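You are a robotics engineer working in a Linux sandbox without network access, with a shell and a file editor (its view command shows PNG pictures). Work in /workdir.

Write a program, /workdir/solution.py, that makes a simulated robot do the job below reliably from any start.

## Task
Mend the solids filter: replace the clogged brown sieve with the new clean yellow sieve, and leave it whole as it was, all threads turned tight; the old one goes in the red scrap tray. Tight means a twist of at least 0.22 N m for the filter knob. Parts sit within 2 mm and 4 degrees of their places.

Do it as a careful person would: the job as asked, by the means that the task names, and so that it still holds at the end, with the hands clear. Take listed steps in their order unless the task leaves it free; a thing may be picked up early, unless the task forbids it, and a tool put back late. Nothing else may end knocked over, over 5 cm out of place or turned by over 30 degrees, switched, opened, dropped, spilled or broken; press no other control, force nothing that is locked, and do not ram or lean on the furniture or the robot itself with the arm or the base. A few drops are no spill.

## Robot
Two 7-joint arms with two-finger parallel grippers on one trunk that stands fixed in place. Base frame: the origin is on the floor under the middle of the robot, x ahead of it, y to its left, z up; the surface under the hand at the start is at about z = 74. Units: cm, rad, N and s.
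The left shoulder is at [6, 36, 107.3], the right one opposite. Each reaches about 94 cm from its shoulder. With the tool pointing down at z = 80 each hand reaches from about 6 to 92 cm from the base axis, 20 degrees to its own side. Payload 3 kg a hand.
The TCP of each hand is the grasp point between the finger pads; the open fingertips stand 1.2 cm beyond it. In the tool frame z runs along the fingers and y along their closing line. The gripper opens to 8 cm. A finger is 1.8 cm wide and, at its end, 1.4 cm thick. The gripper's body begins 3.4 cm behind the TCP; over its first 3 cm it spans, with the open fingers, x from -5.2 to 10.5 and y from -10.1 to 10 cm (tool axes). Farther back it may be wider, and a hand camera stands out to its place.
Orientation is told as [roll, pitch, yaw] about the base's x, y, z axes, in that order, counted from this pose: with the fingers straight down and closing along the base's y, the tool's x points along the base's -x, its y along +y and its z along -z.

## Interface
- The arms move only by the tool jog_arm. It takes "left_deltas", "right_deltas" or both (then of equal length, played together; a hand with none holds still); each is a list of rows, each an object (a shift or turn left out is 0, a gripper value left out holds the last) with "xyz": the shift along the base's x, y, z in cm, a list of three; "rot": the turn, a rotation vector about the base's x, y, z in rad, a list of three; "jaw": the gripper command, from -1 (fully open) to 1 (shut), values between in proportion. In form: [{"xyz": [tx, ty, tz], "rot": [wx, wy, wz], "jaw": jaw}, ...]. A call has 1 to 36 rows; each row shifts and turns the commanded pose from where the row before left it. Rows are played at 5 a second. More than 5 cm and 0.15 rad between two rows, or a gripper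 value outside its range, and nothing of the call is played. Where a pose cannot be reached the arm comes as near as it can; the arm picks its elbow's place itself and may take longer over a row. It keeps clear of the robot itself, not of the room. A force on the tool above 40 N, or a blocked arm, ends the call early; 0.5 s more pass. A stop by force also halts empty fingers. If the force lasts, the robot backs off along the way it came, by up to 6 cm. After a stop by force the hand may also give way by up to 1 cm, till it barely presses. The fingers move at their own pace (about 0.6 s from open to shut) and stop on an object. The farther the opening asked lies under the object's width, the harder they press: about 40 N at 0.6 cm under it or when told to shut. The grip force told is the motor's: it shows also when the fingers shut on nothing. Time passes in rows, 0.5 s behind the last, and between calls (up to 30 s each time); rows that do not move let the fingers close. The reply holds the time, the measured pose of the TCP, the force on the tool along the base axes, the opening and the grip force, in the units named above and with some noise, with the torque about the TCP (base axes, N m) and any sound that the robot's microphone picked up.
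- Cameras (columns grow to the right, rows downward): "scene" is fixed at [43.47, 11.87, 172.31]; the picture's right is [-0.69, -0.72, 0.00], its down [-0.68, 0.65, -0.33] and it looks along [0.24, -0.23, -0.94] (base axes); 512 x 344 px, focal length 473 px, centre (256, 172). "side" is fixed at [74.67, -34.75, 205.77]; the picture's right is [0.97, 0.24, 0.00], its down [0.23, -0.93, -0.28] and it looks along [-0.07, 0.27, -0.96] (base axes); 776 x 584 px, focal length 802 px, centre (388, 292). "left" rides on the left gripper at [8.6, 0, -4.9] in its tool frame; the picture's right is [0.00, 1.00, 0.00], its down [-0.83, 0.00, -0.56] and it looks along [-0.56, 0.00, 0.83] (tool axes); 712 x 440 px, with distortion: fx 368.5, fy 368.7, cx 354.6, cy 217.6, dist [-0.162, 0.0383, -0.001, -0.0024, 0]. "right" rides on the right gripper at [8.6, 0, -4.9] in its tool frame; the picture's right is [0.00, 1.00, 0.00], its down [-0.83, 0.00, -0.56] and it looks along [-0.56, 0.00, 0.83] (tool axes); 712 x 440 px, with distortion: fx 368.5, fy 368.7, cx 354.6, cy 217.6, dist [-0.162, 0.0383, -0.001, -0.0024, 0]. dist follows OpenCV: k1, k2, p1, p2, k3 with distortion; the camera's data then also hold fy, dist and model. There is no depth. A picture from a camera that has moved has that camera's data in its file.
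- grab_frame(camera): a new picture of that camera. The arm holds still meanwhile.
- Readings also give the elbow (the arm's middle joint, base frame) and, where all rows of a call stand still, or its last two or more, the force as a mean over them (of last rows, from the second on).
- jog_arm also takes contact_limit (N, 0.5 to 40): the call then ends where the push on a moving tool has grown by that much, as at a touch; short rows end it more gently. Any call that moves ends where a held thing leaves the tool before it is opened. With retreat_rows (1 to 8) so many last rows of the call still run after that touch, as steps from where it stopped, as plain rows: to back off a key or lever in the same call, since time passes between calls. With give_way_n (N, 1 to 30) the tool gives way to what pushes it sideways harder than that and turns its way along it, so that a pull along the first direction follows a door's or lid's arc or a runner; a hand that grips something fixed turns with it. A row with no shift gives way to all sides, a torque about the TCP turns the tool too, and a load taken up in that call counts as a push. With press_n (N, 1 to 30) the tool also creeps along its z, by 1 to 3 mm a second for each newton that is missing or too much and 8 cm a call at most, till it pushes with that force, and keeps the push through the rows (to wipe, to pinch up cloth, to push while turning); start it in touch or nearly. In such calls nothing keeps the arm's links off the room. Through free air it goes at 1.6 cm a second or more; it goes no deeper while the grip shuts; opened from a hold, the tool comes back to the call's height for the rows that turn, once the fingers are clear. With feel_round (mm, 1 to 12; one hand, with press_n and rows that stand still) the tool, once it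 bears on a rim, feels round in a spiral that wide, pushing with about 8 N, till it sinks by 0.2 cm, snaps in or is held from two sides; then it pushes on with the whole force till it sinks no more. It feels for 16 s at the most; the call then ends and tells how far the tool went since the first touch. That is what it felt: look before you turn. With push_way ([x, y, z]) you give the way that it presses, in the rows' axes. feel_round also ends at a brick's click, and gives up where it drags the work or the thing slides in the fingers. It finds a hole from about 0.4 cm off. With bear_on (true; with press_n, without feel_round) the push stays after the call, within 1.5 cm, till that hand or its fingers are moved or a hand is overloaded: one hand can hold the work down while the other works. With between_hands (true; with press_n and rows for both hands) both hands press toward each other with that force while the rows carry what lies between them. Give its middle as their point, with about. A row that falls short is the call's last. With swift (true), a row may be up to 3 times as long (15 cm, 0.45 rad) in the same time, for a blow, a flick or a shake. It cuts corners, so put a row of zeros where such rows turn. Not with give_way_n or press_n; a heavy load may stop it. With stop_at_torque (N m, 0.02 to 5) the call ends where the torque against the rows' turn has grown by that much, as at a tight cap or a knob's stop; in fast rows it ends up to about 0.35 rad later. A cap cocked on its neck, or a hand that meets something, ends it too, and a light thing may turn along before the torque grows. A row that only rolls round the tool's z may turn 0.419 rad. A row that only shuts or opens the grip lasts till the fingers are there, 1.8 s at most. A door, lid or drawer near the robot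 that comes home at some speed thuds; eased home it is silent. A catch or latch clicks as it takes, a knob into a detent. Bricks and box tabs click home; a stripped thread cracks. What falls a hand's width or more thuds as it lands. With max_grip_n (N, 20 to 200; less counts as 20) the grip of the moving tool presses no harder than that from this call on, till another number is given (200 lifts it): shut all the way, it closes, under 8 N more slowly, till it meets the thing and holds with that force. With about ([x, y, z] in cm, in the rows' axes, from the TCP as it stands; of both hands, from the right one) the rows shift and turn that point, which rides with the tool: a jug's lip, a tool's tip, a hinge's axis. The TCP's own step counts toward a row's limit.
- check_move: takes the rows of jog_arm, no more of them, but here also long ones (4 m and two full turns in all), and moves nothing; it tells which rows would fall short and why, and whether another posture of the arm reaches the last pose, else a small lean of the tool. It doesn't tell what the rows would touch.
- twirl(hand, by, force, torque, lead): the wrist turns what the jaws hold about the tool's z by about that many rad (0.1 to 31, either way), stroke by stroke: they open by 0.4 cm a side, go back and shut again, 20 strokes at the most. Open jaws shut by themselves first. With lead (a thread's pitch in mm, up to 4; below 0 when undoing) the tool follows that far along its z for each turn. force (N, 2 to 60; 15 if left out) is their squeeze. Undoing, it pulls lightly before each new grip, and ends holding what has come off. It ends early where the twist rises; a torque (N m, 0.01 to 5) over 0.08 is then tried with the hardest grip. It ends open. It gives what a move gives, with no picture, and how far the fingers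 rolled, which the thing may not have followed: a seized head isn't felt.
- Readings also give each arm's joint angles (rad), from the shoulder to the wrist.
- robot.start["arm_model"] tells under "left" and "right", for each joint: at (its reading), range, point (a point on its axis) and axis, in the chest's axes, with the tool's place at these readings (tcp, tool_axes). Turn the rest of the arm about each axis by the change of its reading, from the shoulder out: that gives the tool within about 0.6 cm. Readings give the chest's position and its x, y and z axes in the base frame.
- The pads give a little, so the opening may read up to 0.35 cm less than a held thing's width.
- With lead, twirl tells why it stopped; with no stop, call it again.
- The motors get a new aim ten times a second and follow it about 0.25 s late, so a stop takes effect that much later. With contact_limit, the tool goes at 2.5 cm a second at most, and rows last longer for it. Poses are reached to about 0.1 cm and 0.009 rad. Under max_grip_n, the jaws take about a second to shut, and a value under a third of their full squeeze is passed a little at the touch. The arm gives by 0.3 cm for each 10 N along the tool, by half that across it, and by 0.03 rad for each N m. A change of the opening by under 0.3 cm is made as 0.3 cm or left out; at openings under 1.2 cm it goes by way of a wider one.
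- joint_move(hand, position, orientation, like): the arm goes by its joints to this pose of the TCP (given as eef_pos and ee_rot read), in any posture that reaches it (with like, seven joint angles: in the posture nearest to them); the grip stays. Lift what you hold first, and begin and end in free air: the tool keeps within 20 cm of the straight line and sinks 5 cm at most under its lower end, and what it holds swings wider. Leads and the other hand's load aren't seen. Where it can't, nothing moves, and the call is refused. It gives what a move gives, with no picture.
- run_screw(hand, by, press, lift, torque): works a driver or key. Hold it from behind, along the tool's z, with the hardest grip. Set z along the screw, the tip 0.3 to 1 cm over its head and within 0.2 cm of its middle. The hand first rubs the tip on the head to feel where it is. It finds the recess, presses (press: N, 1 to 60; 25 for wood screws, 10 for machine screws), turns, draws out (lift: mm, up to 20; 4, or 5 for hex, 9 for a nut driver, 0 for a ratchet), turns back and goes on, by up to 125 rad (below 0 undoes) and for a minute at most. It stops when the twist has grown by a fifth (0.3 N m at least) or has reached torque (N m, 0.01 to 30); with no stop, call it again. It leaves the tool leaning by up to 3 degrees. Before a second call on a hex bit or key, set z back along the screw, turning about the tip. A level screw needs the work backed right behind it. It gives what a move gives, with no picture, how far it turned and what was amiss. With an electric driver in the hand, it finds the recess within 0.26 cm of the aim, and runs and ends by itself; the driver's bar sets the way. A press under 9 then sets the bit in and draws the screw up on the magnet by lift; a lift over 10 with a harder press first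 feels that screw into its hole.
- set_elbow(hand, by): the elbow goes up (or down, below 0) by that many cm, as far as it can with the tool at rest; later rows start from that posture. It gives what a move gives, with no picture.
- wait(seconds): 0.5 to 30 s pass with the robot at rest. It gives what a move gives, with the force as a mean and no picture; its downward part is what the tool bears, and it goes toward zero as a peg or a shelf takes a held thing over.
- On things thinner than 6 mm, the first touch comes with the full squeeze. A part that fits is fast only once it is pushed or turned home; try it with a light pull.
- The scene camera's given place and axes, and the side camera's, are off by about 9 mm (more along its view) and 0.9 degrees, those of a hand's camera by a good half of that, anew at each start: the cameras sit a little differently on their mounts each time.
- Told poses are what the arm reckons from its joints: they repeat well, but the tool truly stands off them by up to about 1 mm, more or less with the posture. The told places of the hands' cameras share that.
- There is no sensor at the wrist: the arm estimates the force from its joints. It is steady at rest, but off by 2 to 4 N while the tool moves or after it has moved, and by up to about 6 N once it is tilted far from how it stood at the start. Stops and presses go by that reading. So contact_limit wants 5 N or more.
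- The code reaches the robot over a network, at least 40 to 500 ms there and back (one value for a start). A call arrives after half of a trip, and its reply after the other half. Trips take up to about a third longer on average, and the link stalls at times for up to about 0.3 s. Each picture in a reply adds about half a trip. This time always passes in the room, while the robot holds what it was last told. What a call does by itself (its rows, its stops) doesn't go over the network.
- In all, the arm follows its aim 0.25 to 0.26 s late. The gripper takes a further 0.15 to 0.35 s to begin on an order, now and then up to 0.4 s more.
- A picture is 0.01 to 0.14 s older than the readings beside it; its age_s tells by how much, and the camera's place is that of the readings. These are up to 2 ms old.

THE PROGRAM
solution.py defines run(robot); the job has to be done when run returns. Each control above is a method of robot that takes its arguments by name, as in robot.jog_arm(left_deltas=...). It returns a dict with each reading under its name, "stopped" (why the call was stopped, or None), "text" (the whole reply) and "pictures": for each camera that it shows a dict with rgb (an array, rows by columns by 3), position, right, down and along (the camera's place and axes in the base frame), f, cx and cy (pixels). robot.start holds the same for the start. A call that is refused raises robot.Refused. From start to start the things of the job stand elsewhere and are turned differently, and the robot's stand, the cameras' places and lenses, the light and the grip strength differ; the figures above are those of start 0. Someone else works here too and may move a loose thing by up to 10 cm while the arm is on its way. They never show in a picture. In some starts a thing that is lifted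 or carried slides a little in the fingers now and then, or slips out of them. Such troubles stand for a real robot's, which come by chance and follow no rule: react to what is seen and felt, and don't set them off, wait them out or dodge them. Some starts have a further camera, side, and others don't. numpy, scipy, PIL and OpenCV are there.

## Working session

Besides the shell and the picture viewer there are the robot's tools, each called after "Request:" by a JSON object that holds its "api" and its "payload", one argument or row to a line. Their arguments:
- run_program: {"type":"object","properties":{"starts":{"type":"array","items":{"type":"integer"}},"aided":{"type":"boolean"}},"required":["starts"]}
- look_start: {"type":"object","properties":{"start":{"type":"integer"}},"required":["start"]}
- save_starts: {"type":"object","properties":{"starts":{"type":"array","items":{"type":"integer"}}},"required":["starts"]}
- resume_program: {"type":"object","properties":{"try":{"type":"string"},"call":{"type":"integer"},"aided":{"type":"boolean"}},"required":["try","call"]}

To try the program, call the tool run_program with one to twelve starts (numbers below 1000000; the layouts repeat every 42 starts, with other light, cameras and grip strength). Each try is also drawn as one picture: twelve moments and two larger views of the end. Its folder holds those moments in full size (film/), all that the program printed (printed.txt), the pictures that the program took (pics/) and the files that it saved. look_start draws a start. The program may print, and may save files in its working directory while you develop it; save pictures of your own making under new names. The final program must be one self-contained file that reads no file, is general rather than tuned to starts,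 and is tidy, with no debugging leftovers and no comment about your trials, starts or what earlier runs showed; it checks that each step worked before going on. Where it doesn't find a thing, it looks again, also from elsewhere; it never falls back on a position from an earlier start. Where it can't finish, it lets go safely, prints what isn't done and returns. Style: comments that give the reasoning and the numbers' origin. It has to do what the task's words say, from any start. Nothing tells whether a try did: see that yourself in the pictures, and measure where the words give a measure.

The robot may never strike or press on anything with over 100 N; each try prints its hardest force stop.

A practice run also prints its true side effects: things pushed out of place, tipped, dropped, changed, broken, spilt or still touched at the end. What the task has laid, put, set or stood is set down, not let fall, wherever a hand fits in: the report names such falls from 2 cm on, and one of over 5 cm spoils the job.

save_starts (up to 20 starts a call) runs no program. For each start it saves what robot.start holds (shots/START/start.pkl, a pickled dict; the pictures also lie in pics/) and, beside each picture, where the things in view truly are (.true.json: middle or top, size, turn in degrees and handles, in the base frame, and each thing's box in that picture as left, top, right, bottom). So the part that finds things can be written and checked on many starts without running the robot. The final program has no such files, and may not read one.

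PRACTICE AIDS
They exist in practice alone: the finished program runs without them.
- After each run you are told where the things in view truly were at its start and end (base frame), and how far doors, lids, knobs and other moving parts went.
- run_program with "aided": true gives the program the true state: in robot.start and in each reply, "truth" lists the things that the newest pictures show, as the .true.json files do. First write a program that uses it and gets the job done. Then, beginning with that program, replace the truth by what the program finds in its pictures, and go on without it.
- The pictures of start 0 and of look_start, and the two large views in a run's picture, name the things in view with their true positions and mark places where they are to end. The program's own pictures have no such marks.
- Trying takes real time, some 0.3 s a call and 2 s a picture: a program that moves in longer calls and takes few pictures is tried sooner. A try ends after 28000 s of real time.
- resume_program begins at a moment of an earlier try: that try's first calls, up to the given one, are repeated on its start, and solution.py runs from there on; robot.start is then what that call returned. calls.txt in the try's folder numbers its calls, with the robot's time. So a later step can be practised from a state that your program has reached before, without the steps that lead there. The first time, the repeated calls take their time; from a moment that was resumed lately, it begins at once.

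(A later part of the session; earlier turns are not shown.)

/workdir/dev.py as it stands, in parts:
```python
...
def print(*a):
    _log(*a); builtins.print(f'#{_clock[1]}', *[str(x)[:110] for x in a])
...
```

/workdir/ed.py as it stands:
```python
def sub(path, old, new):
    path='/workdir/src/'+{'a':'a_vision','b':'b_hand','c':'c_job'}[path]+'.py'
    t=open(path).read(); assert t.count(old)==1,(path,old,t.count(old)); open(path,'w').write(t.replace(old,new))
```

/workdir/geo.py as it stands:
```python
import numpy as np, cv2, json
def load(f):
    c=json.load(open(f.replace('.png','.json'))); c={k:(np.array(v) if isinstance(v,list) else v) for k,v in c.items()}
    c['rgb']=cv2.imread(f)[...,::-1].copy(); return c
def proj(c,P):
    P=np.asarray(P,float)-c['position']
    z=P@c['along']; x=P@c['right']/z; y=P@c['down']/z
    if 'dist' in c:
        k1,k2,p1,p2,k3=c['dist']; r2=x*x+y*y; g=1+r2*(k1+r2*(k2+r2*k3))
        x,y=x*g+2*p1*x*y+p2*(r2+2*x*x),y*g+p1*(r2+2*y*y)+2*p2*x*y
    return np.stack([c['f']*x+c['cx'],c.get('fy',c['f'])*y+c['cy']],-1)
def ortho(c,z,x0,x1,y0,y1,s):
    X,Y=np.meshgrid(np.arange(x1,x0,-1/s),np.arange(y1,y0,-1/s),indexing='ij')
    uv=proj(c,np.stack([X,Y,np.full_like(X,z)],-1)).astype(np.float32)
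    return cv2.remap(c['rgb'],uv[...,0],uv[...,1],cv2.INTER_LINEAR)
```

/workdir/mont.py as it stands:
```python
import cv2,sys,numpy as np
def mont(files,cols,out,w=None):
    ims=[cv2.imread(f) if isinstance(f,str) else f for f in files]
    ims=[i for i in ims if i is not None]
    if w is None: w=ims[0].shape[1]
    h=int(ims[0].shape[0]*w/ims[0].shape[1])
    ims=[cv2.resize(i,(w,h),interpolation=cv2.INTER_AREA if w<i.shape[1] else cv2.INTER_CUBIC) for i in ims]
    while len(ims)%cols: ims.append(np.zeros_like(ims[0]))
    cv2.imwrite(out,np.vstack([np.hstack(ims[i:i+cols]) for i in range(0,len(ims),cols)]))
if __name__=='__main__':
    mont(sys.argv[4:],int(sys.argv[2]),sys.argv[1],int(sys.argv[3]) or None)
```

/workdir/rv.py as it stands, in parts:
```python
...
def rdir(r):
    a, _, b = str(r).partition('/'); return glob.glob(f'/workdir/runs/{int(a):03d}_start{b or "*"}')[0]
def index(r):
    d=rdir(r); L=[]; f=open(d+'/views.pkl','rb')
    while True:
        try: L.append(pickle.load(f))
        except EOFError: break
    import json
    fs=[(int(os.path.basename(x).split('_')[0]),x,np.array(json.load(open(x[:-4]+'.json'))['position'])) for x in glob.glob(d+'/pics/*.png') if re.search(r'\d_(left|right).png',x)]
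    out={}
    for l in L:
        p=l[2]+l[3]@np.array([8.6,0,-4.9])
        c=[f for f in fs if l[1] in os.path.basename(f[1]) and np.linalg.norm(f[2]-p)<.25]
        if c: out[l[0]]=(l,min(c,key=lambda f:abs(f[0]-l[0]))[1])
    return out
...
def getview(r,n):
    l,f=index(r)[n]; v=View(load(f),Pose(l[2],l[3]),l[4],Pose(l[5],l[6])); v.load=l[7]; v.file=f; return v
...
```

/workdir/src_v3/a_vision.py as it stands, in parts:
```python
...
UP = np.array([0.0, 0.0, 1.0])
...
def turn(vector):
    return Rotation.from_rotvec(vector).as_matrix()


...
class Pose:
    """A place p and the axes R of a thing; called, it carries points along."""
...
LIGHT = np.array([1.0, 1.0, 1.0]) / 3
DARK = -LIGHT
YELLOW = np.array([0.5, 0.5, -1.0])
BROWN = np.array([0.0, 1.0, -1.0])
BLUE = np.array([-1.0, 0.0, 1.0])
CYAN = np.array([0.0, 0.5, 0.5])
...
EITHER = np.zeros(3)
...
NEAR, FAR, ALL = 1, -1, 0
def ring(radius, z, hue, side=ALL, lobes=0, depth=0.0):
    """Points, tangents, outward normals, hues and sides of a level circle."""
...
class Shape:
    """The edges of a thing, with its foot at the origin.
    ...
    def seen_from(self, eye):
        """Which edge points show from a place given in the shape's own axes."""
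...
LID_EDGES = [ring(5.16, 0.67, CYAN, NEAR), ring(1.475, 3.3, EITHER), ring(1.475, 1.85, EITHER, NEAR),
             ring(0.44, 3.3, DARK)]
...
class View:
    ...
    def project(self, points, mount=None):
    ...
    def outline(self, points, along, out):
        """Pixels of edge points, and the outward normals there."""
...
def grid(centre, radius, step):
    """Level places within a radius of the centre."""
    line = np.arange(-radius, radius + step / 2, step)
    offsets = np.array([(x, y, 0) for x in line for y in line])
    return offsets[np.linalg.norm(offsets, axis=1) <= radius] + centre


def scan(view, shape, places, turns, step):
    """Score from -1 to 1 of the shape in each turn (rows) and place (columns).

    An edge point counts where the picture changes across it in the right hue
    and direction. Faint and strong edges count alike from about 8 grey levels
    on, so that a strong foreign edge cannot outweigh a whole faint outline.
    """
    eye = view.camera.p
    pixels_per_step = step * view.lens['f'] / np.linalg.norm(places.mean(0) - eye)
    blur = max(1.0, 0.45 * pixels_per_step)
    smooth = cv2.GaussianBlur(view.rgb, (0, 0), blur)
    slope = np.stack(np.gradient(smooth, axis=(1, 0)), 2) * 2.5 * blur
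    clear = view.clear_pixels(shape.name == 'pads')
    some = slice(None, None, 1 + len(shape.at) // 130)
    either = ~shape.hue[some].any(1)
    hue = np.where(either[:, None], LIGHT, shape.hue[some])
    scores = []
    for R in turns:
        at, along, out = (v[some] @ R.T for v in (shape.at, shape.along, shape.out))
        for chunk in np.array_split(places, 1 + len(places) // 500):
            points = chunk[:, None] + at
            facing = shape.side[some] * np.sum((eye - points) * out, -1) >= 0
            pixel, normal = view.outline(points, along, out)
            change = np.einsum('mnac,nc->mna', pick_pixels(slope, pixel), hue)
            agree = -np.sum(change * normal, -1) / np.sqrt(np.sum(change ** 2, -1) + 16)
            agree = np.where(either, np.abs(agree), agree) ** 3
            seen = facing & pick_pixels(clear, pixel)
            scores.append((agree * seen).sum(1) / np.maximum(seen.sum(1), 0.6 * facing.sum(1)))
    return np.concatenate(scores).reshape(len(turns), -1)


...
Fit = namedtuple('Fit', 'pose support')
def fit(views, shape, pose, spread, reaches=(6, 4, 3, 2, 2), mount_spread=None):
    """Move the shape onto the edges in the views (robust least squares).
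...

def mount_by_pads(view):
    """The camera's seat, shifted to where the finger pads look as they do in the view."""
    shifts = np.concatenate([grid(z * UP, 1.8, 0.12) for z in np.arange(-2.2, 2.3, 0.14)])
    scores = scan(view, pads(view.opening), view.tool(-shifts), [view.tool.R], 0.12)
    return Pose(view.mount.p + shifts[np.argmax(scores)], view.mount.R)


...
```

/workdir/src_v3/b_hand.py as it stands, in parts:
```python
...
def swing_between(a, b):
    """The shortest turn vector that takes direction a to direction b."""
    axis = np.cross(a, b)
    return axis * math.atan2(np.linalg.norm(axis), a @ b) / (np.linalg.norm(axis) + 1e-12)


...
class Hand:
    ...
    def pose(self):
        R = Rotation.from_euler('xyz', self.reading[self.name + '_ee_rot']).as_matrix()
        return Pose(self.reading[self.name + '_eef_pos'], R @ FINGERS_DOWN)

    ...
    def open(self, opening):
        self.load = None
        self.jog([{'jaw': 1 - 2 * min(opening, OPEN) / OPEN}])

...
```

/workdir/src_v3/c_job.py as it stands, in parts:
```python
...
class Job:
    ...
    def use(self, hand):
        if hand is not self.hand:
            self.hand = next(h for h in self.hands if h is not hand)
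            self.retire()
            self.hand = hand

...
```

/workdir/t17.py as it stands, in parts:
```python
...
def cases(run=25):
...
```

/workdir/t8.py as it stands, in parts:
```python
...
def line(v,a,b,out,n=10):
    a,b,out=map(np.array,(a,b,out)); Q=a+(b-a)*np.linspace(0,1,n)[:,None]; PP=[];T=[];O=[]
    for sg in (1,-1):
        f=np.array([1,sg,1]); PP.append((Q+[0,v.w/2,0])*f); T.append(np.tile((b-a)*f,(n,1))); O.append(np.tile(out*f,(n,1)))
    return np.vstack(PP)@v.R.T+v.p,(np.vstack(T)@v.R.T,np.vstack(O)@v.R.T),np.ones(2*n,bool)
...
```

View /workdir/v/a.png

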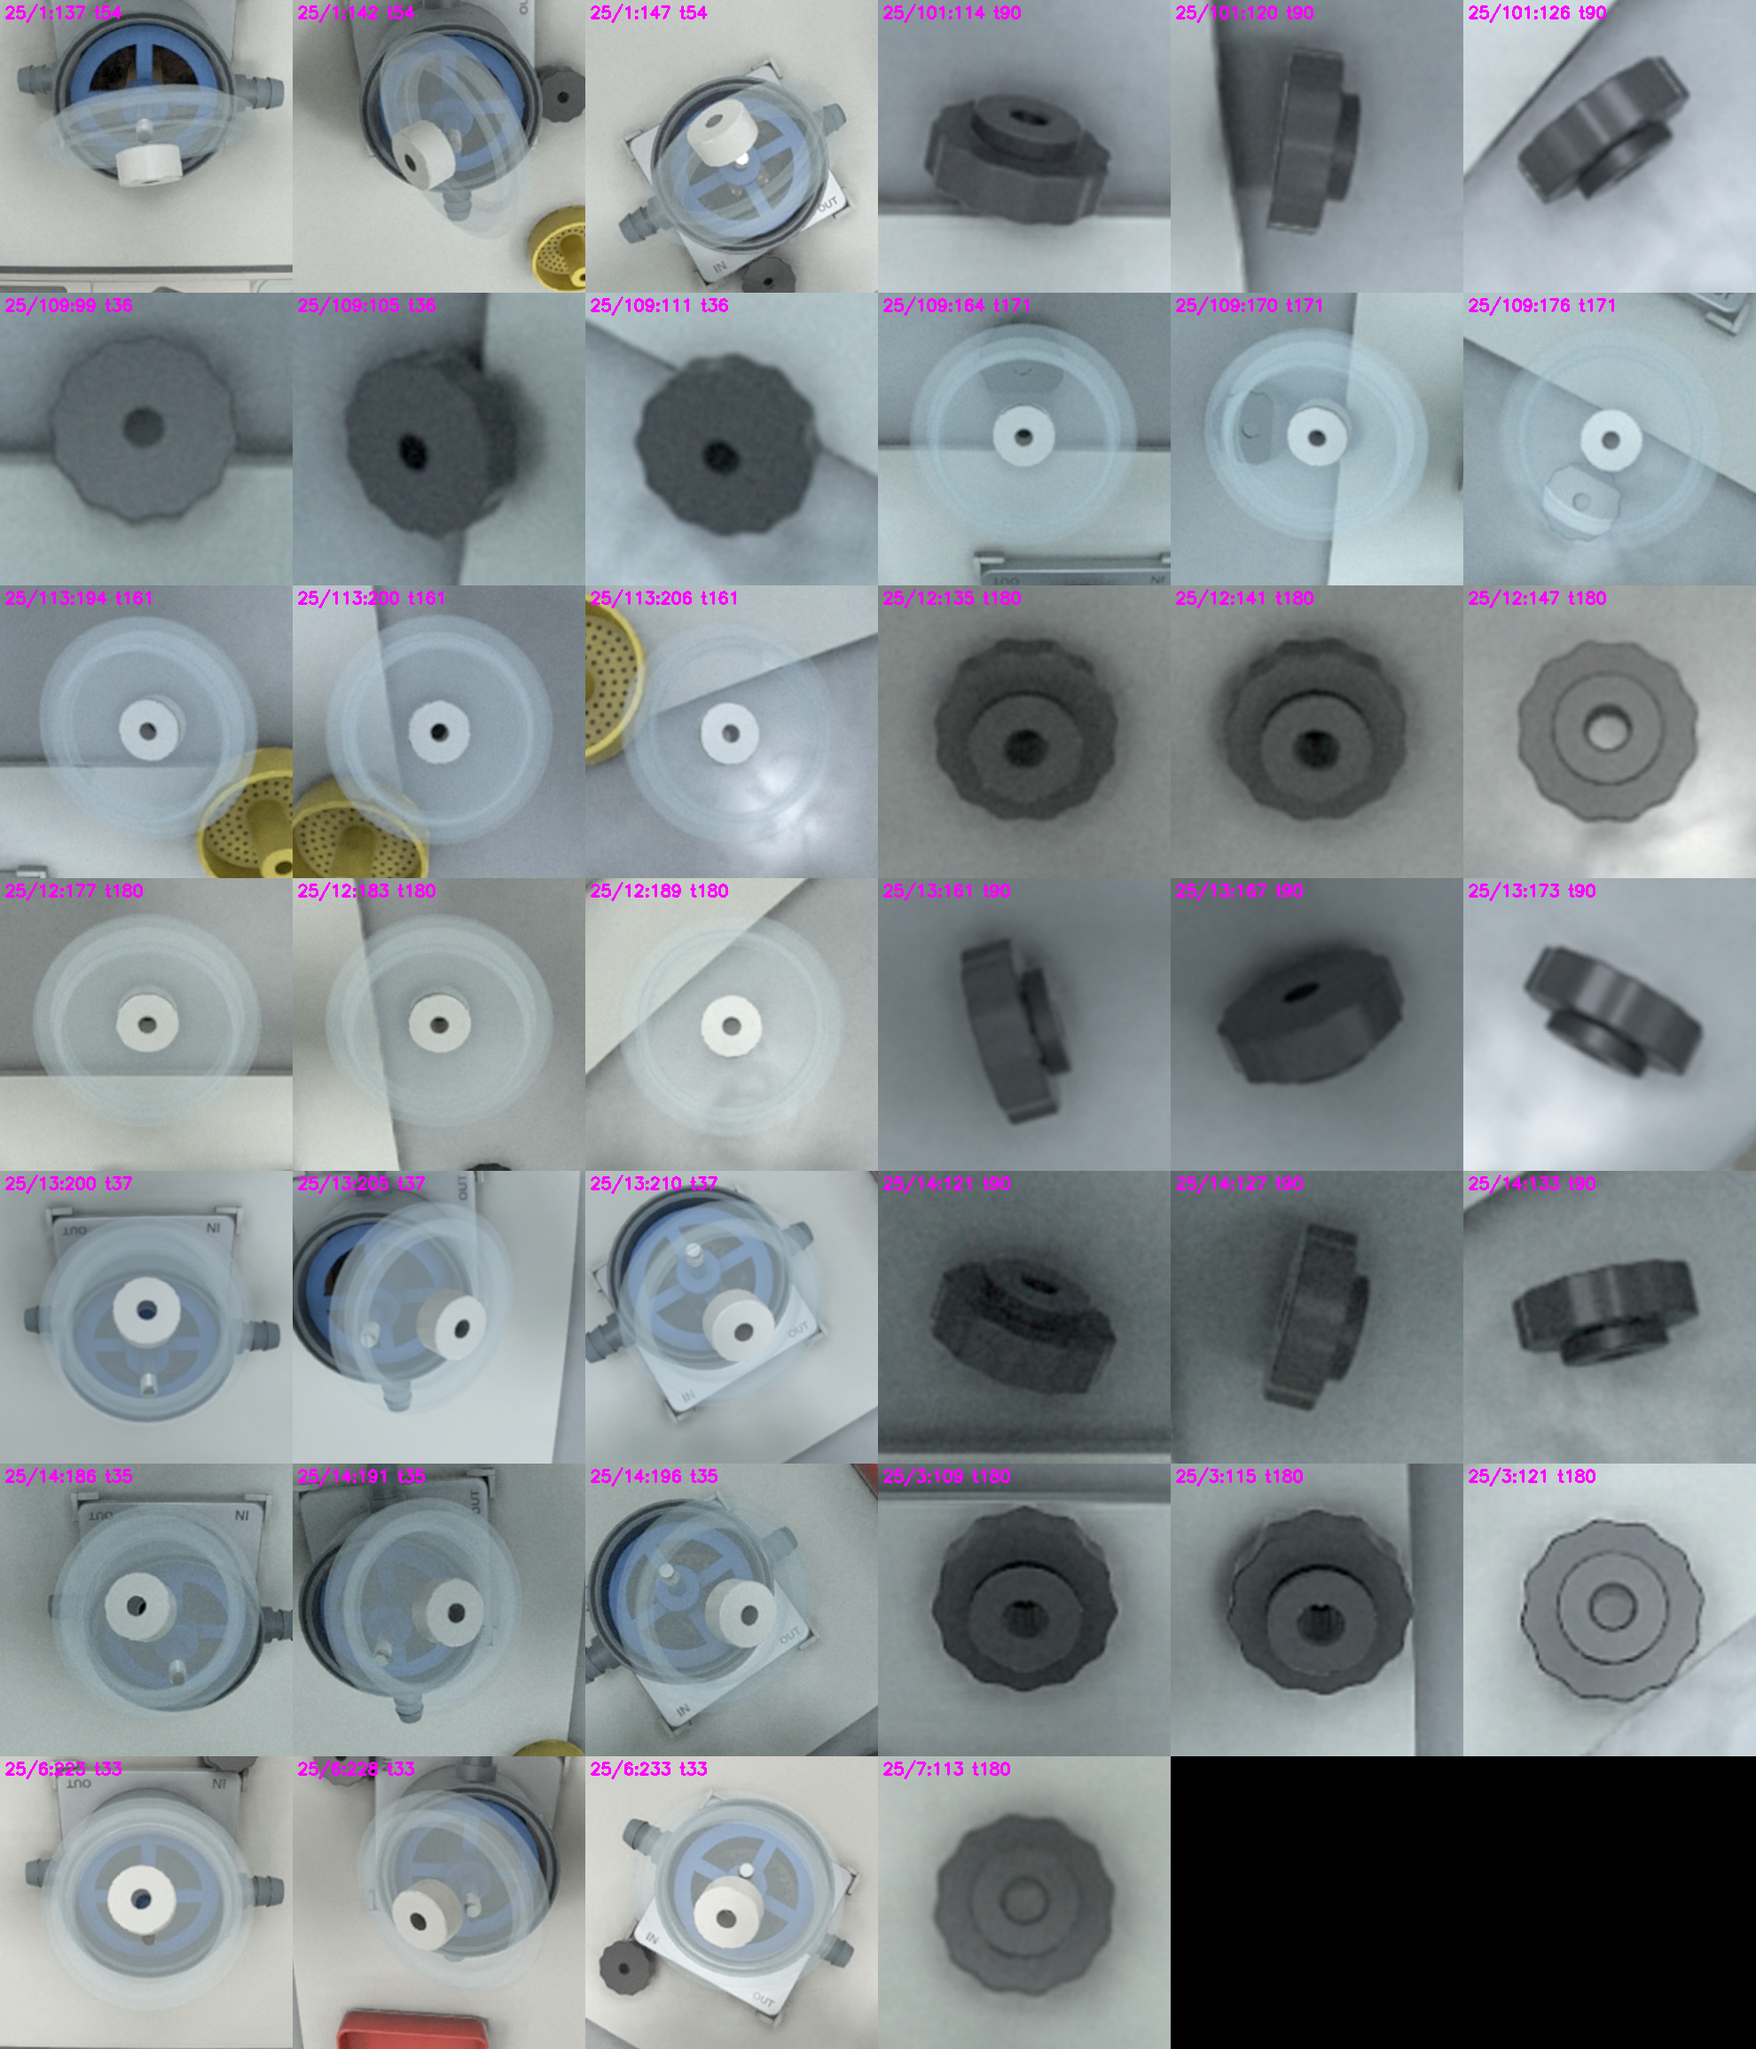

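```bash
cd /workdir && python3 - <<'E'
from rv import *
import json
d=rdir('25/12'); f=open(d+'/views.pkl','rb')
while True:
    try: l=pickle.load(f)
    except EOFError: break
    if 205<l[0]<230: print(l[0],l[1],l[2]+l[3]@np.array([8.6,0,-4.9]))
for x in sorted(glob.glob(d+'/pics/2[012]*.json')): print(x[-16:],json.load(open(x))['position'])
E
```

```text
209 right [ 49.912  -6.135 101.803]
215 right [ 56.3    -7.19  100.679]
220 right [ 64.334 -15.885 100.736]
225 right [ 62.229  -5.44  102.345]
229 right [ 62.284  -5.941 100.508]
s/205_right.json [47.5, -8.52, 102.0]
s/206_right.json [47.5, -8.52, 102.0]
s/211_right.json [38.35, -10.16, 95.98]
s/217_right.json [46.35, -18.85, 95.91]
s/224_right.json [44.65, -8.09, 99.96]
```

```bash
cd /workdir && ls runs/025_start12/pics | grep png | tr '\n' ' '; echo; python3 - <<'E'
from rv import *
I=index('25/12'); print([(k,os.path.basename(v[1])[:3]) for k,v in I.items()])
E
```

```text
000_left.png 000_right.png 000_scene.png 000_side.png 009_right.png 015_right.png 021_right.png 027_right.png 033_right.png 039_right.png 047_right.png 134_right.png 135_right.png 140_right.png 144_right.png 160_right.png 161_right.png 165_right.png 172_right.png 178_right.png 185_right.png 205_right.png 206_right.png 211_right.png 217_right.png 224_right.png 230_right.png 246_right.png 247_right.png 252_right.png 257_right.png 263_right.png 267_right.png 279_right.png 292_right.png 310_right.png 311_right.png 319_left.png 324_left.png 329_left.png 334_left.png 340_left.png 345_left.png 351_left.png 358_left.png 371_left.png 372_left.png 373_scene.png 374_side.png 
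[(12, '015'), (17, '021'), (22, '027'), (27, '033'), (32, '039'), (38, '047'), (107, '134'), (112, '140'), (116, '144'), (130, '160'), (135, '165'), (141, '172'), (147, '178'), (153, '185'), (171, '205'), (177, '211'), (183, '217'), (189, '224'), (195, '230'), (209, '246'), (220, '257'), (225, '263'), (229, '267'), (240, '267'), (252, '267'), (269, '310'), (277, '319'), (282, '324'), (287, '329'), (292, '334'), (297, '340'), (302, '345'), (308, '351'), (314, '358'), (327, '371')]
```

```bash
cd /workdir && python3 - <<'E'
t=open('rv.py').read()
t=t.replace("    out={}\n","    out={}; fs.sort(key=lambda f:f[0]); last=0\n")
t=t.replace("np.linalg.norm(f[2]-p)<.25]","np.linalg.norm(f[2]-p)<.7 and f[0]>last]")
t=t.replace("if c: out[l[0]]=(l,min(c,key=lambda f:abs(f[0]-l[0]))[1])","if c: out[l[0]]=(l,c[0][1]); last=c[0][0]")
open('rv.py','w').write(t)
E
python3 -c "
import json;print(json.load(open('runs/025_start12/pics/252_right.json'))['position'])"; python3 t17.py baffle "brown sieve" "yellow sieve" && echo done
```

```text
[56.24, -7.39, 100.82]
done
```

View /workdir/v/a.png

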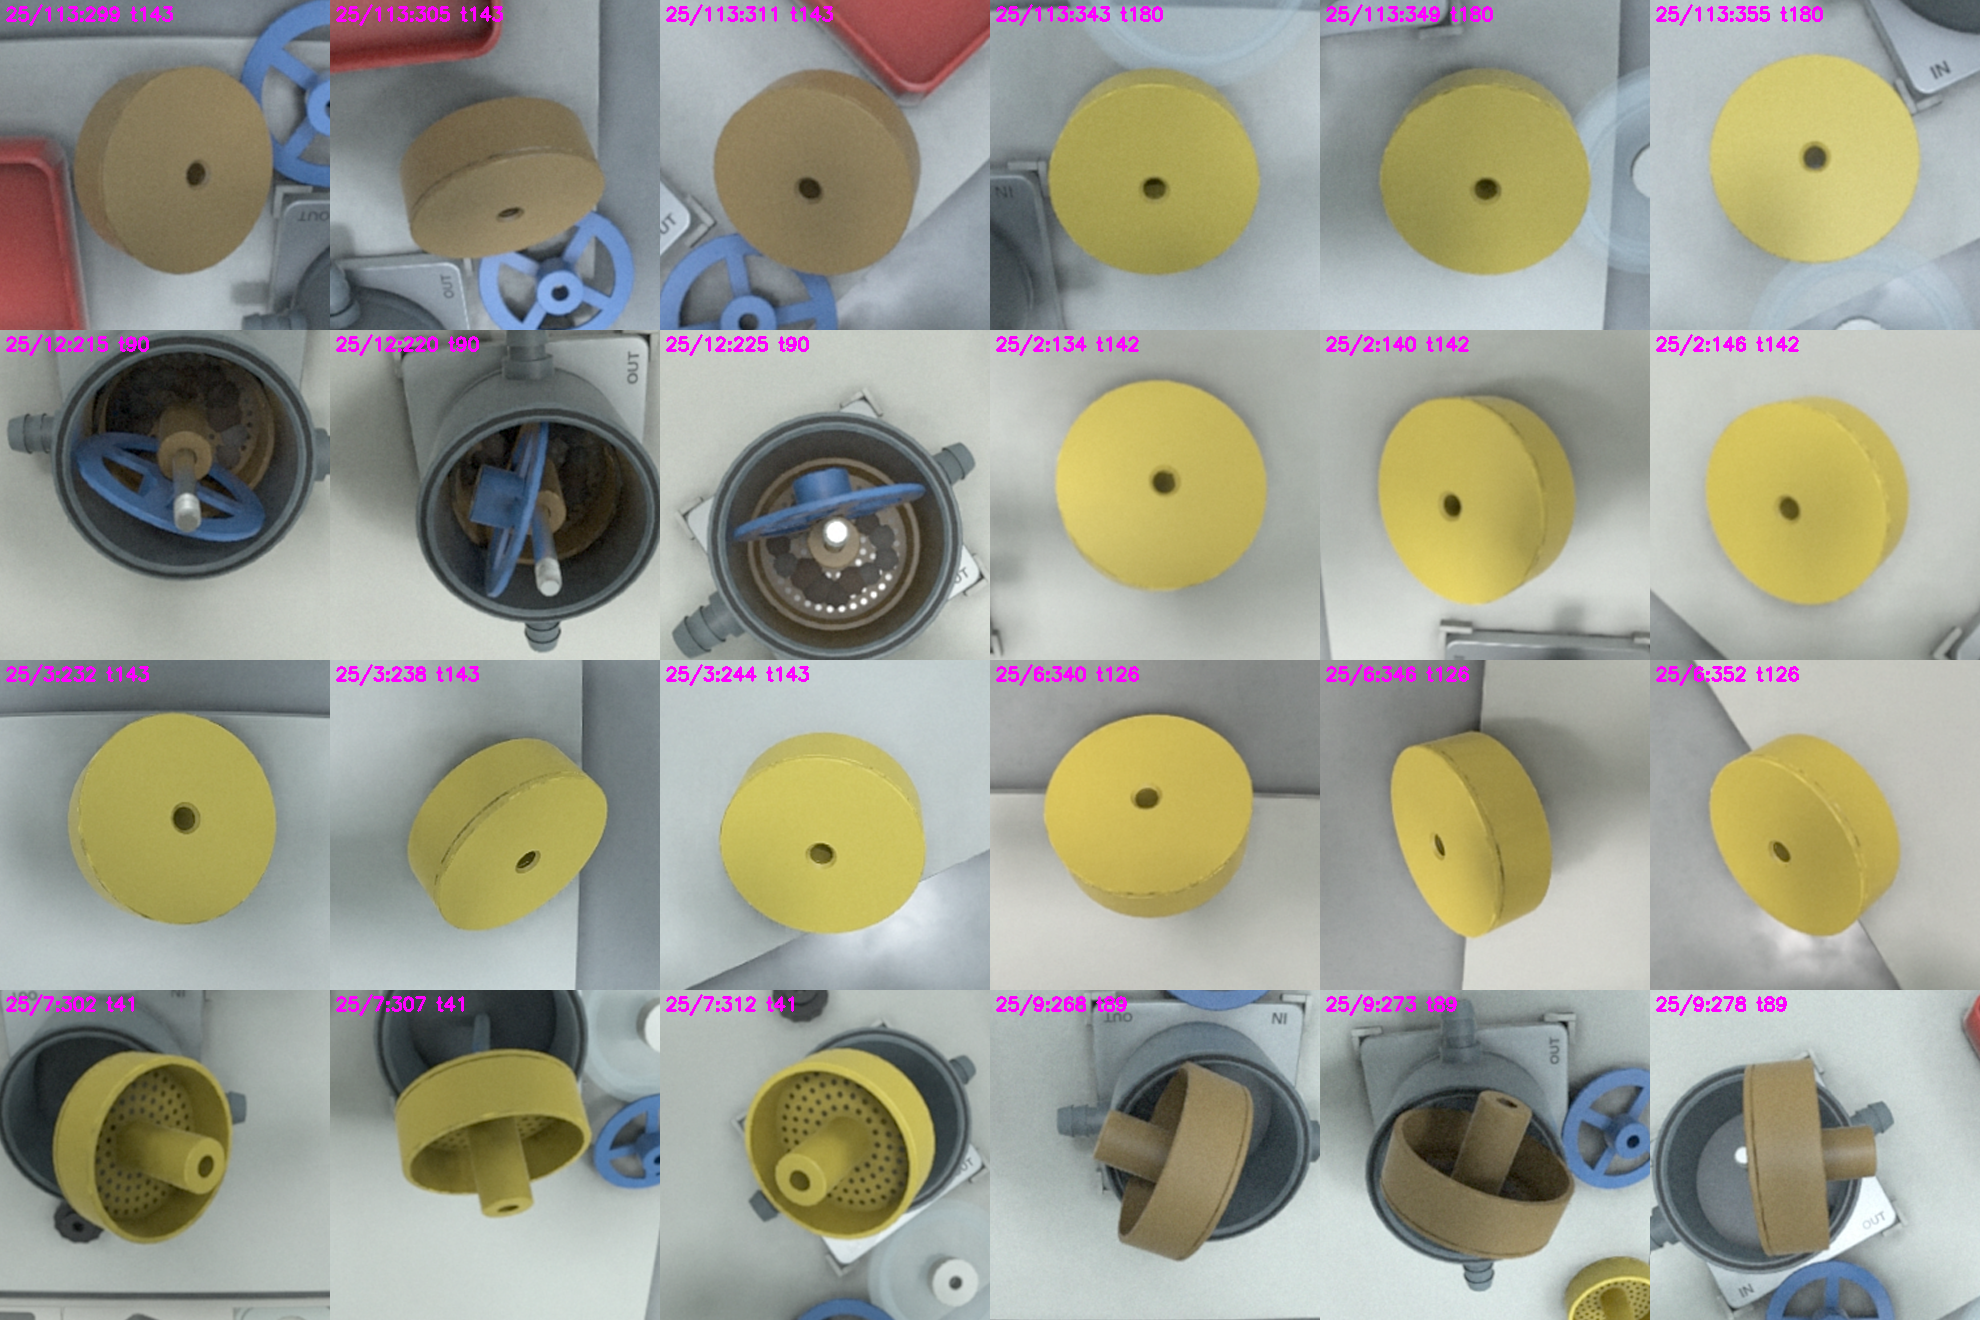

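```bash
cd /workdir && python3 - <<'E'
from ed import sub
sub('a','''# Some edges only stand out on the side that faces the camera, or away from it.
''','''# Some edges only stand out on the side that faces the camera, or away from it.
# That is said for a view from above; from below the sides change places.
''')
sub('a','''        shown = self.side * np.sum(sight * self.out, 1) >= 0
        sight /=''','''        shown = self.side * np.sum(sight * self.out, 1) * sight[:, 2] >= 0
        sight /=''')
sub('a','''TRAY = Shape('scrap tray',''','''

def drum(radius, bottom, top, hue):
    return [ring(radius, top, hue, FAR), ring(radius, bottom, hue, NEAR)]


def fallen_sieve(name, hue):
    return Shape(name,
                 drum(3.98, 0.05, 2.62, hue) + [ring(3.67, 2.62, DARK), ring(1.09, 4.8, EITHER),
                                                ring(0.43, 4.8, DARK), ring(0.47, 0, DARK)],
                 [(3.72, 3.93, 0.1, 2.58), (0.5, 1.06, 0.1, 4.77), (0, 3.93, 0.06, 0.3)])


# A part that has fallen may show any side. These shapes leave out lobes and spokes.
FALLEN_KNOB = Shape('knob',
                    drum(1.93, 0.59, 1.6, DARK)
                    + [ring(1.2, 0, EITHER), ring(0.41, 1.6, DARK), ring(0.43, 0, DARK)],
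                    [(0, 1.85, 0.62, 1.57), (0, 1.15, 0.03, 0.62)])
FALLEN_LID = Shape('lid',
                   LID_EDGES + [ring(5.16, 1.5, CYAN, FAR), ring(1.475, 1.1, EITHER), ring(0.44, 1.1, DARK)],
                   [(0, 1.45, 1.13, 3.27)])
FALLEN_BAFFLE = Shape('baffle',
                      drum(4.08, 0.05, 0.29, BLUE) + [ring(3.08, 0.15, -BLUE), ring(1.18, 1.8, CYAN),
                                                      ring(0.435, 1.8, -CYAN), ring(0.435, 0, -CYAN)],
                      [(0, 1.15, 0.03, 1.77)])
FALLEN_NEW_SIEVE = fallen_sieve('yellow sieve', YELLOW)
FALLEN_OLD_SIEVE = fallen_sieve('brown sieve', BROWN)

TRAY = Shape('scrap tray',''')
E
cat > t18.py <<'E'
from t17 import *
import time
SH={'knob':(FALLEN_KNOB,.8),'lid':(FALLEN_LID,1.65),'baffle':(FALLEN_BAFFLE,.9),'yellow sieve':(FALLEN_NEW_SIEVE,2.4),'brown sieve':(FALLEN_OLD_SIEVE,2.4)}
def dirs(step):
    n=round(4*math.pi/step**2); k=np.arange(n); z=1-2*k/(n-1); r=np.sqrt(1-z*z)
    return np.stack([r*np.cos(2.39996*k),r*np.sin(2.39996*k),z],1)
def tip(d): return turn(swing_between(UP,d+(1e-6,0,0)))
def truefit(c):
    vs=[getview(c['run'],n) for n in c['views']]; sh,m=SH[c['name']]; t=math.radians(c['tilt']); best=None
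    for az in np.arange(0,6.28,.4) if 0<c['tilt']<180 else [0]:
        d=np.array([math.sin(t)*math.cos(az),math.sin(t)*math.sin(az),math.cos(t)])
        f=fit(vs,sh,Pose(c['c']-m*d,tip(d)),(.15,.15,.15,.2,.2,.2),(9,6,4,3,2,2))
        if best is None or f.support>best.support: best=f
    return vs,best
if __name__=='__main__':
    ims=[]; T={}
    for c in cases():
        vs,f=truefit(c); sh,m=SH[c['name']]; T[c['run'],c['views'][0]]=(f.pose.p,f.pose.R)
        print(c['run'],c['views'][0],c['name'],c['tilt'],f'{math.degrees(f.pose.tilt):.0f} s{f.support:.2f}',(f.pose(m*UP)-c['c']).round(2),flush=True)
    pickle.dump(T,open('truefit.pkl','wb'))
E
OMP_NUM_THREADS=1 timeout 570 python3 t18.py
```

```text
25/1 137 lid 54 53 s0.60 [0.03 0.   0.02]
25/101 114 knob 90 91 s0.62 [ 0.04 -0.09  0.12]
25/101 155 lid 9 9 s0.68 [ 0.04 -0.11 -0.07]
25/101 223 brown sieve 10 10 s0.96 [ 0.02 -0.1  -0.04]
25/101 326 yellow sieve 18 18 s0.99 [ 0.   -0.19 -0.07]
25/109 99 knob 36 37 s0.80 [-0.05 -0.04 -0.02]
25/109 164 lid 171 171 s0.68 [ 0.06 -0.03 -0.74]
25/109 204 baffle 23 24 s0.86 [-0.09 -0.06  0.06]
25/109 289 brown sieve 0 0 s0.98 [-0.03 -0.01 -0.06]
25/109 355 yellow sieve 9 9 s0.95 [-0.08 -0.07 -0.05]
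25/113 155 knob 15 16 s0.73 [-0.02 -0.04 -0.01]
25/113 194 lid 161 161 s0.57 [ 0.01  0.23 -0.56]
25/113 258 baffle 13 13 s0.92 [ 0.   -0.03  0.03]
25/113 299 brown sieve 143 145 s0.83 [ 0.02 -0.03  0.03]
25/113 343 yellow sieve 180 179 s0.90 [-0.02 -0.01 -0.02]
25/12 135 knob 180 179 s0.75 [0.03 0.03 0.12]
25/12 177 lid 180 178 s0.61 [ 0.    0.02 -0.56]
25/12 215 baffle 90 90 s0.45 [-0.06  0.07  0.09]
25/13 161 knob 90 90 s0.69 [ 0.06 -0.01  0.03]
25/13 200 lid 37 36 s0.66 [-0.    0.01  0.03]
25/14 121 knob 90 91 s0.56 [-0.07  0.06  0.05]
25/14 186 lid 35 35 s0.69 [ 0.04  0.04 -0.01]
25/2 134 yellow sieve 142 143 s0.88 [ 0.03  0.   -0.02]
25/3 109 knob 180 178 s0.74 [-0.08  0.   -0.02]
25/3 232 yellow sieve 143 144 s0.86 [-0.02 -0.06 -0.02]
25/6 183 knob 23 22 s0.76 [-0.   -0.01  0.09]
25/6 223 lid 33 32 s0.70 [-0.05 -0.09  0.15]
25/6 340 yellow sieve 126 125 s0.82 [ 0.   -0.09  0.12]
25/7 113 knob 180 173 s0.74 [-0.06  0.02  0.03]
25/7 141 lid 10 10 s0.67 [-0.06  0.05 -0.02]
25/7 181 baffle 18 18 s0.87 [-0.07  0.03  0.06]
25/7 247 brown sieve 22 21 s0.97 [-0.05 -0.   -0.01]
25/7 302 yellow sieve 41 41 s0.94 [-0.08 -0.03 -0.01]
25/9 133 lid 4 4 s0.73 [ 0.02 -0.03 -0.11]
25/9 197 baffle 10 10 s0.92 [-0.08 -0.03 -0.11]
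25/9 268 brown sieve 89 89 s0.67 [-0.05 -0.01 -0.06]
```

```bash
cd /workdir && cat > t19.py <<'E'
from t18 import *
T=pickle.load(open('truefit.pkl','rb'))
import matplotlib; matplotlib.use('Agg'); import matplotlib.pyplot as plt
rs=np.arange(.3,5.6,.02); zs=np.arange(-.3,3.6,.05); out=[]
for flip in (True,False):
  acc=np.zeros((len(zs),len(rs)))
  for c in cases():
    if c['name']!='lid' or (c['tilt']>90)!=flip or c['run'] in('25/1',): continue
    p,R=T[c['run'],c['views'][0]]
    if c['tilt']==180: R=tip(-UP)
    P=Pose(c['c']-1.65*R[:,2],R) if flip else Pose(p,R)
    if flip:
        vs=[getview(c['run'],n) for n in c['views']]
        best=max((fit(vs,Shape('b',[ring(1.475,z,LIGHT),ring(.44,z,DARK)]),P,(.2,.2,.001,0,0,0)) for z in (1.5,1.6,1.7,1.8)),key=lambda f:f.support); P=best.pose
    for n in c['views']:
        v=getview(c['run'],n); g=v.rgb@np.array([.2,.4,.4],np.float32); a=np.linspace(0,2*np.pi,120,endpoint=False)
        Z,Rr,A=np.meshgrid(zs,rs,a,indexing='ij')
        uv=v.project(P(np.stack([Rr*np.cos(A),Rr*np.sin(A),Z],-1))).astype(np.float32)
        s=cv2.remap(g,uv.reshape(-1,120,2),None,cv2.INTER_LINEAR).reshape(Z.shape)
        d=-np.gradient(s,axis=1); acc+=np.clip(d,-2,2).mean(2)
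  out.append(acc)
fig,ax=plt.subplots(2,1,figsize=(12,12))
for a,o in zip(ax,out): m=np.abs(o).max()*.6; a.imshow(o,extent=(rs[0],rs[-1],zs[0],zs[-1]),origin='lower',cmap='bwr',vmin=-m,vmax=m); a.grid(alpha=.3); a.set_xticks(np.arange(.5,5.6,.25)); a.set_yticks(np.arange(0,3.6,.25))
plt.tight_layout(); plt.savefig('v/a.png',dpi=80)
E
python3 t19.py && echo ok
```

```text
Traceback (most recent call last):
  File "/workdir/t19.py", line 3, in <module>
    import matplotlib; matplotlib.use('Agg'); import matplotlib.pyplot as plt
    ^^^^^^^^^^^^^^^^^
ModuleNotFoundError: No module named 'matplotlib'
```

```bash
cd /workdir && python3 - <<'E'
t=open('t19.py').read()
t=t.replace("import matplotlib; matplotlib.use('Agg'); import matplotlib.pyplot as plt\n","")
t=t[:t.index('fig,ax')]+'''ims=[]
for o in out:
    m=np.abs(o).max()*.6; x=np.clip(o/m,-1,1)[::-1]; im=np.stack([1-np.maximum(x,0),1-np.abs(x),1-np.maximum(-x,0)],-1)
    im=cv2.resize((im*255).astype('uint8'),(len(rs)*4,len(zs)*6),interpolation=cv2.INTER_NEAREST)
    for r in np.arange(.5,5.6,.5): X=int((r-rs[0])/.02*4+2); cv2.line(im,(X,0),(X,999),(200,200,200)); cv2.putText(im,f'{r:.1f}',(X,12),0,.45,(0,0,0))
    for z in np.arange(0,3.6,.5): Y=int((zs[-1]-z)/.05*6+3); cv2.line(im,(0,Y),(1999,Y),(200,200,200)); cv2.putText(im,f'{z:.1f}',(0,Y),0,.45,(0,0,0))
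    ims.append(im)
cv2.imwrite('v/a.png',np.vstack(ims))
'''
open('t19.py','w').write(t)
E
python3 t19.py && echo ok
```

```text
ok
```

View /workdir/v/a.png

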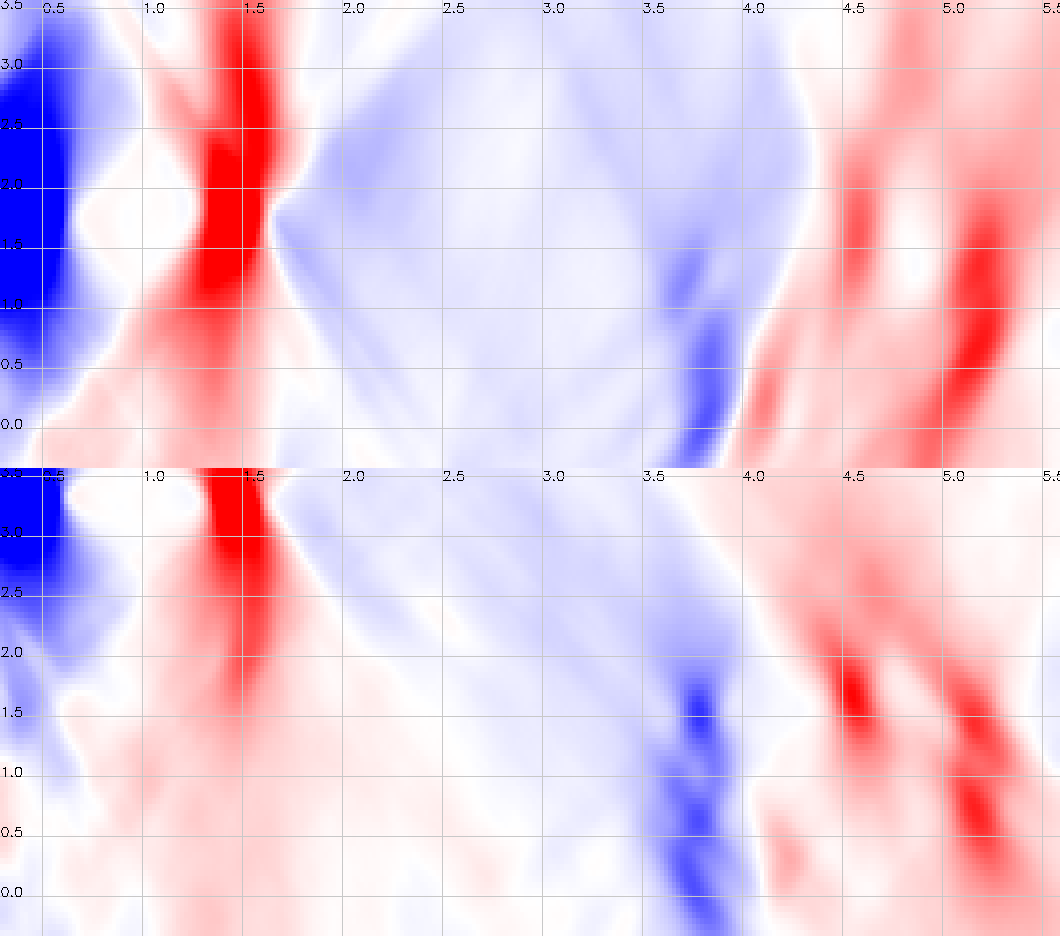

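```bash
cd /workdir && python3 - <<'E'
from ed import sub
sub('a','''                   LID_EDGES + [ring(5.16, 1.5, CYAN, FAR), ring(1.475, 1.1, EITHER), ring(0.44, 1.1, DARK)],
                   [(0, 1.45, 1.13, 3.27)])''','''                   drum(5.16, 0.62, 1.5, CYAN) + [ring(4.55, 1.65, CYAN), ring(3.78, 0.05, -CYAN)]
                   + [ring(r, z, hue) for r, hue in ((1.475, EITHER), (0.44, DARK)) for z in (1.8, 3.3)],
                   [(0, 1.45, 1.83, 3.27)])''')
sub('a','''def mount_by_pads(view):''','''def search_fallen(views, shape, middles, step):
    """The best fit of the shape in any attitude, with its middle near one of the places."""
    # 140 directions for its axis, 0.3 rad apart: each a golden angle on from the last.
    tilts = np.arccos(np.linspace(1, -1, 140))
    turns = [turn(2.4 * k * UP) @ turn((0, tilt, 0)) for k, tilt in enumerate(tilts)]
    middle = UP * shape.at[:, 2].max() / 2
    scores = sum(scan(view, shape, middles, turns, step, middle) for view in views)
    axes = np.array(turns)[..., 2]
    best = Fit(Pose(middles[0]), 0.0)
    for _ in range(8):
        k, at = np.unravel_index(np.argmax(scores), scores.shape)
        scores[np.ix_(axes @ axes[k] > 0.8, np.linalg.norm(middles - middles[at], axis=1) < 1.2)] = -9
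        start = Pose(middles[at] - turns[k] @ middle, turns[k])
        found = fit(views, shape, start, (1, 1, 1, 0.2, 0.2, 0.2), (9, 6, 4, 3, 2, 2))
        best = max(best, found, key=lambda f: f.support)
    return best


def mount_by_pads(view):''')
sub('a','''def scan(view, shape, places, turns, step):''','''def scan(view, shape, places, turns, step, middle=None):''')
sub('a','''    on, so that a strong foreign edge cannot outweigh a whole faint outline.
    """''','''    on, so that a strong foreign edge cannot outweigh a whole faint outline.
    With a middle, the places are that point's, and the turns may show any side.
    """''')
sub('a','''    some = slice(None, None, 1 + len(shape.at) // 130)
    either = ~shape.hue[some].any(1)
    hue = np.where(either[:, None], LIGHT, shape.hue[some])
    scores = []
    for R in turns:
        at, along, out = (v[some] @ R.T for v in (shape.at, shape.along, shape.out))
        for chunk in np.array_split(places, 1 + len(places) // 500):
            points = chunk[:, None] + at
            facing = shape.side[some] * np.sum((eye - points) * out, -1) >= 0
''','''    scores = []
    for R in turns:
        some, origin, side = np.arange(0, len(shape.at), 1 + len(shape.at) // 130), 0, shape.side
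        if middle is not None:
            some = np.flatnonzero(shape.seen_from(middle + (eye - places.mean(0)) @ R))
            some, origin, side = some[::1 + len(some) // 70], middle, 0 * side
        at, along, out = (v[some] @ R.T for v in (shape.at - origin, shape.along, shape.out))
        either = ~shape.hue[some].any(1)
        hue = np.where(either[:, None], LIGHT, shape.hue[some])
        for chunk in np.array_split(places, 1 + len(places) // 500):
            points = chunk[:, None] + at
            facing = side[some] * np.sum((eye - points) * out, -1) >= 0
''')
E
cat > t20.py <<'E'
from t18 import *
T=pickle.load(open('truefit.pkl','rb')); mode=sys.argv[1]; rng=np.random.default_rng(0)
for c in cases()[int(sys.argv[2])::2]:
    vs=[getview(c['run'],n) for n in c['views']]; sh,m=SH[c['name']]; p,R=T[c['run'],c['views'][0]]; t0=time.time()
    step=float(sys.argv[3])*(.6 if c['name']=='knob' else 1)
    if mode=='near':
        g=c['c']+rng.uniform(-.7,.7,3); M=np.concatenate([grid(g+z*UP,1.3,step) for z in np.arange(-1.6,1.7,step)])
    else:
        vs=vs[:1]; g=c['c']+rng.uniform(-4,4,3); g[2]=76 if c['c'][2]<80 else 85; M=grid(g,9,step)
    f=search_fallen(vs,sh,M,step); e=f.pose(m*UP)-c['c']; a=math.degrees(math.acos(min(1,f.pose.R[:,2]@R[:,2])))
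    print(c['run'],c['views'][0],c['name'],c['tilt'],f's{f.support:.2f} ang {a:.0f}',e.round(1),f'{time.time()-t0:.0f}s','' if a<6 and np.linalg.norm(e)<.4 else 'near' if np.linalg.norm(e[:2])<1.5 else 'BAD',flush=True)
E
export OMP_NUM_THREADS=1; (timeout 570 python3 t20.py near 0 .4 > o0.txt & timeout 570 python3 t20.py near 1 .4 > o1.txt; wait); cat o0.txt o1.txt
```

```text
25/1 137 lid 54 s0.21 ang 89 [-0.4 -1.2 -1.6] 5s near
25/101 155 lid 9 s0.63 ang 0 [ 0.  -0.1 -0.1] 4s 
25/101 326 yellow sieve 18 s0.99 ang 0 [ 0.  -0.2 -0.1] 4s 
25/109 164 lid 171 s0.65 ang 1 [-0.  -0.  -0.1] 4s 
25/109 289 brown sieve 0 s0.98 ang 0 [-0.  -0.  -0.1] 5s 
25/113 155 knob 15 s0.74 ang 2 [-0. -0. -0.] 18s 
25/113 258 baffle 13 s0.91 ang 0 [ 0. -0.  0.] 7s 
25/113 343 yellow sieve 180 s0.91 ang 0 [-0. -0. -0.] 6s 
25/12 177 lid 180 s0.65 ang 2 [-0.   0.   0.1] 7s 
25/13 161 knob 90 s0.68 ang 0 [ 0.1 -0.   0. ] 11s 
25/14 121 knob 90 s0.57 ang 0 [-0.1  0.1  0.1] 12s 
25/2 134 yellow sieve 142 s0.88 ang 0 [ 0.  0. -0.] 5s 
25/3 232 yellow sieve 143 s0.85 ang 0 [-0.  -0.1 -0. ] 3s 
25/6 223 lid 33 s0.46 ang 4 [-0.2 -0.1  0.2] 4s 
25/7 113 knob 180 s0.81 ang 160 [ 0.1  0.  -0.5] 3s near
25/7 181 baffle 18 s0.87 ang 0 [-0.1  0.   0.1] 5s 
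25/7 302 yellow sieve 41 s0.94 ang 0 [-0.1 -0.  -0. ] 6s 
25/9 197 baffle 10 s0.92 ang 0 [-0.1 -0.  -0.1] 5s 
25/101 114 knob 90 s0.61 ang 1 [ 0.  -0.1  0.2] 13s 
25/101 223 brown sieve 10 s0.96 ang 0 [ 0.  -0.1 -0. ] 5s 
25/109 99 knob 36 s0.81 ang 0 [-0. -0. -0.] 9s 
25/109 204 baffle 23 s0.86 ang 0 [-0.1 -0.1  0.1] 3s 
25/109 355 yellow sieve 9 s0.95 ang 0 [-0.1 -0.1 -0. ] 4s 
25/113 194 lid 161 s0.67 ang 6 [-0.   0.   0.1] 5s 
25/113 299 brown sieve 143 s0.82 ang 0 [ 0. -0.  0.] 4s 
25/12 135 knob 180 s0.75 ang 0 [0.  0.  0.1] 9s 
25/12 215 baffle 90 s0.20 ang 157 [ 0.1 -0.3 -0.1] 5s near
25/13 200 lid 37 s0.65 ang 0 [-0.   0.   0.1] 5s 
25/14 186 lid 35 s0.65 ang 0 [ 0.  0. -0.] 5s 
25/3 109 knob 180 s0.77 ang 0 [-0.1  0.  -0. ] 10s 
25/6 183 knob 23 s0.74 ang 3 [-0.  -0.   0.1] 10s 
25/6 340 yellow sieve 126 s0.82 ang 0 [ 0.  -0.1  0.1] 6s 
25/7 141 lid 10 s0.57 ang 0 [-0.1  0.1 -0. ] 6s 
25/7 247 brown sieve 22 s0.97 ang 0 [-0. -0. -0.] 4s 
25/9 133 lid 4 s0.75 ang 0 [ 0.  -0.  -0.1] 5s 
25/9 268 brown sieve 89 s0.64 ang 1 [-0.1 -0.  -0.1] 4s 
```

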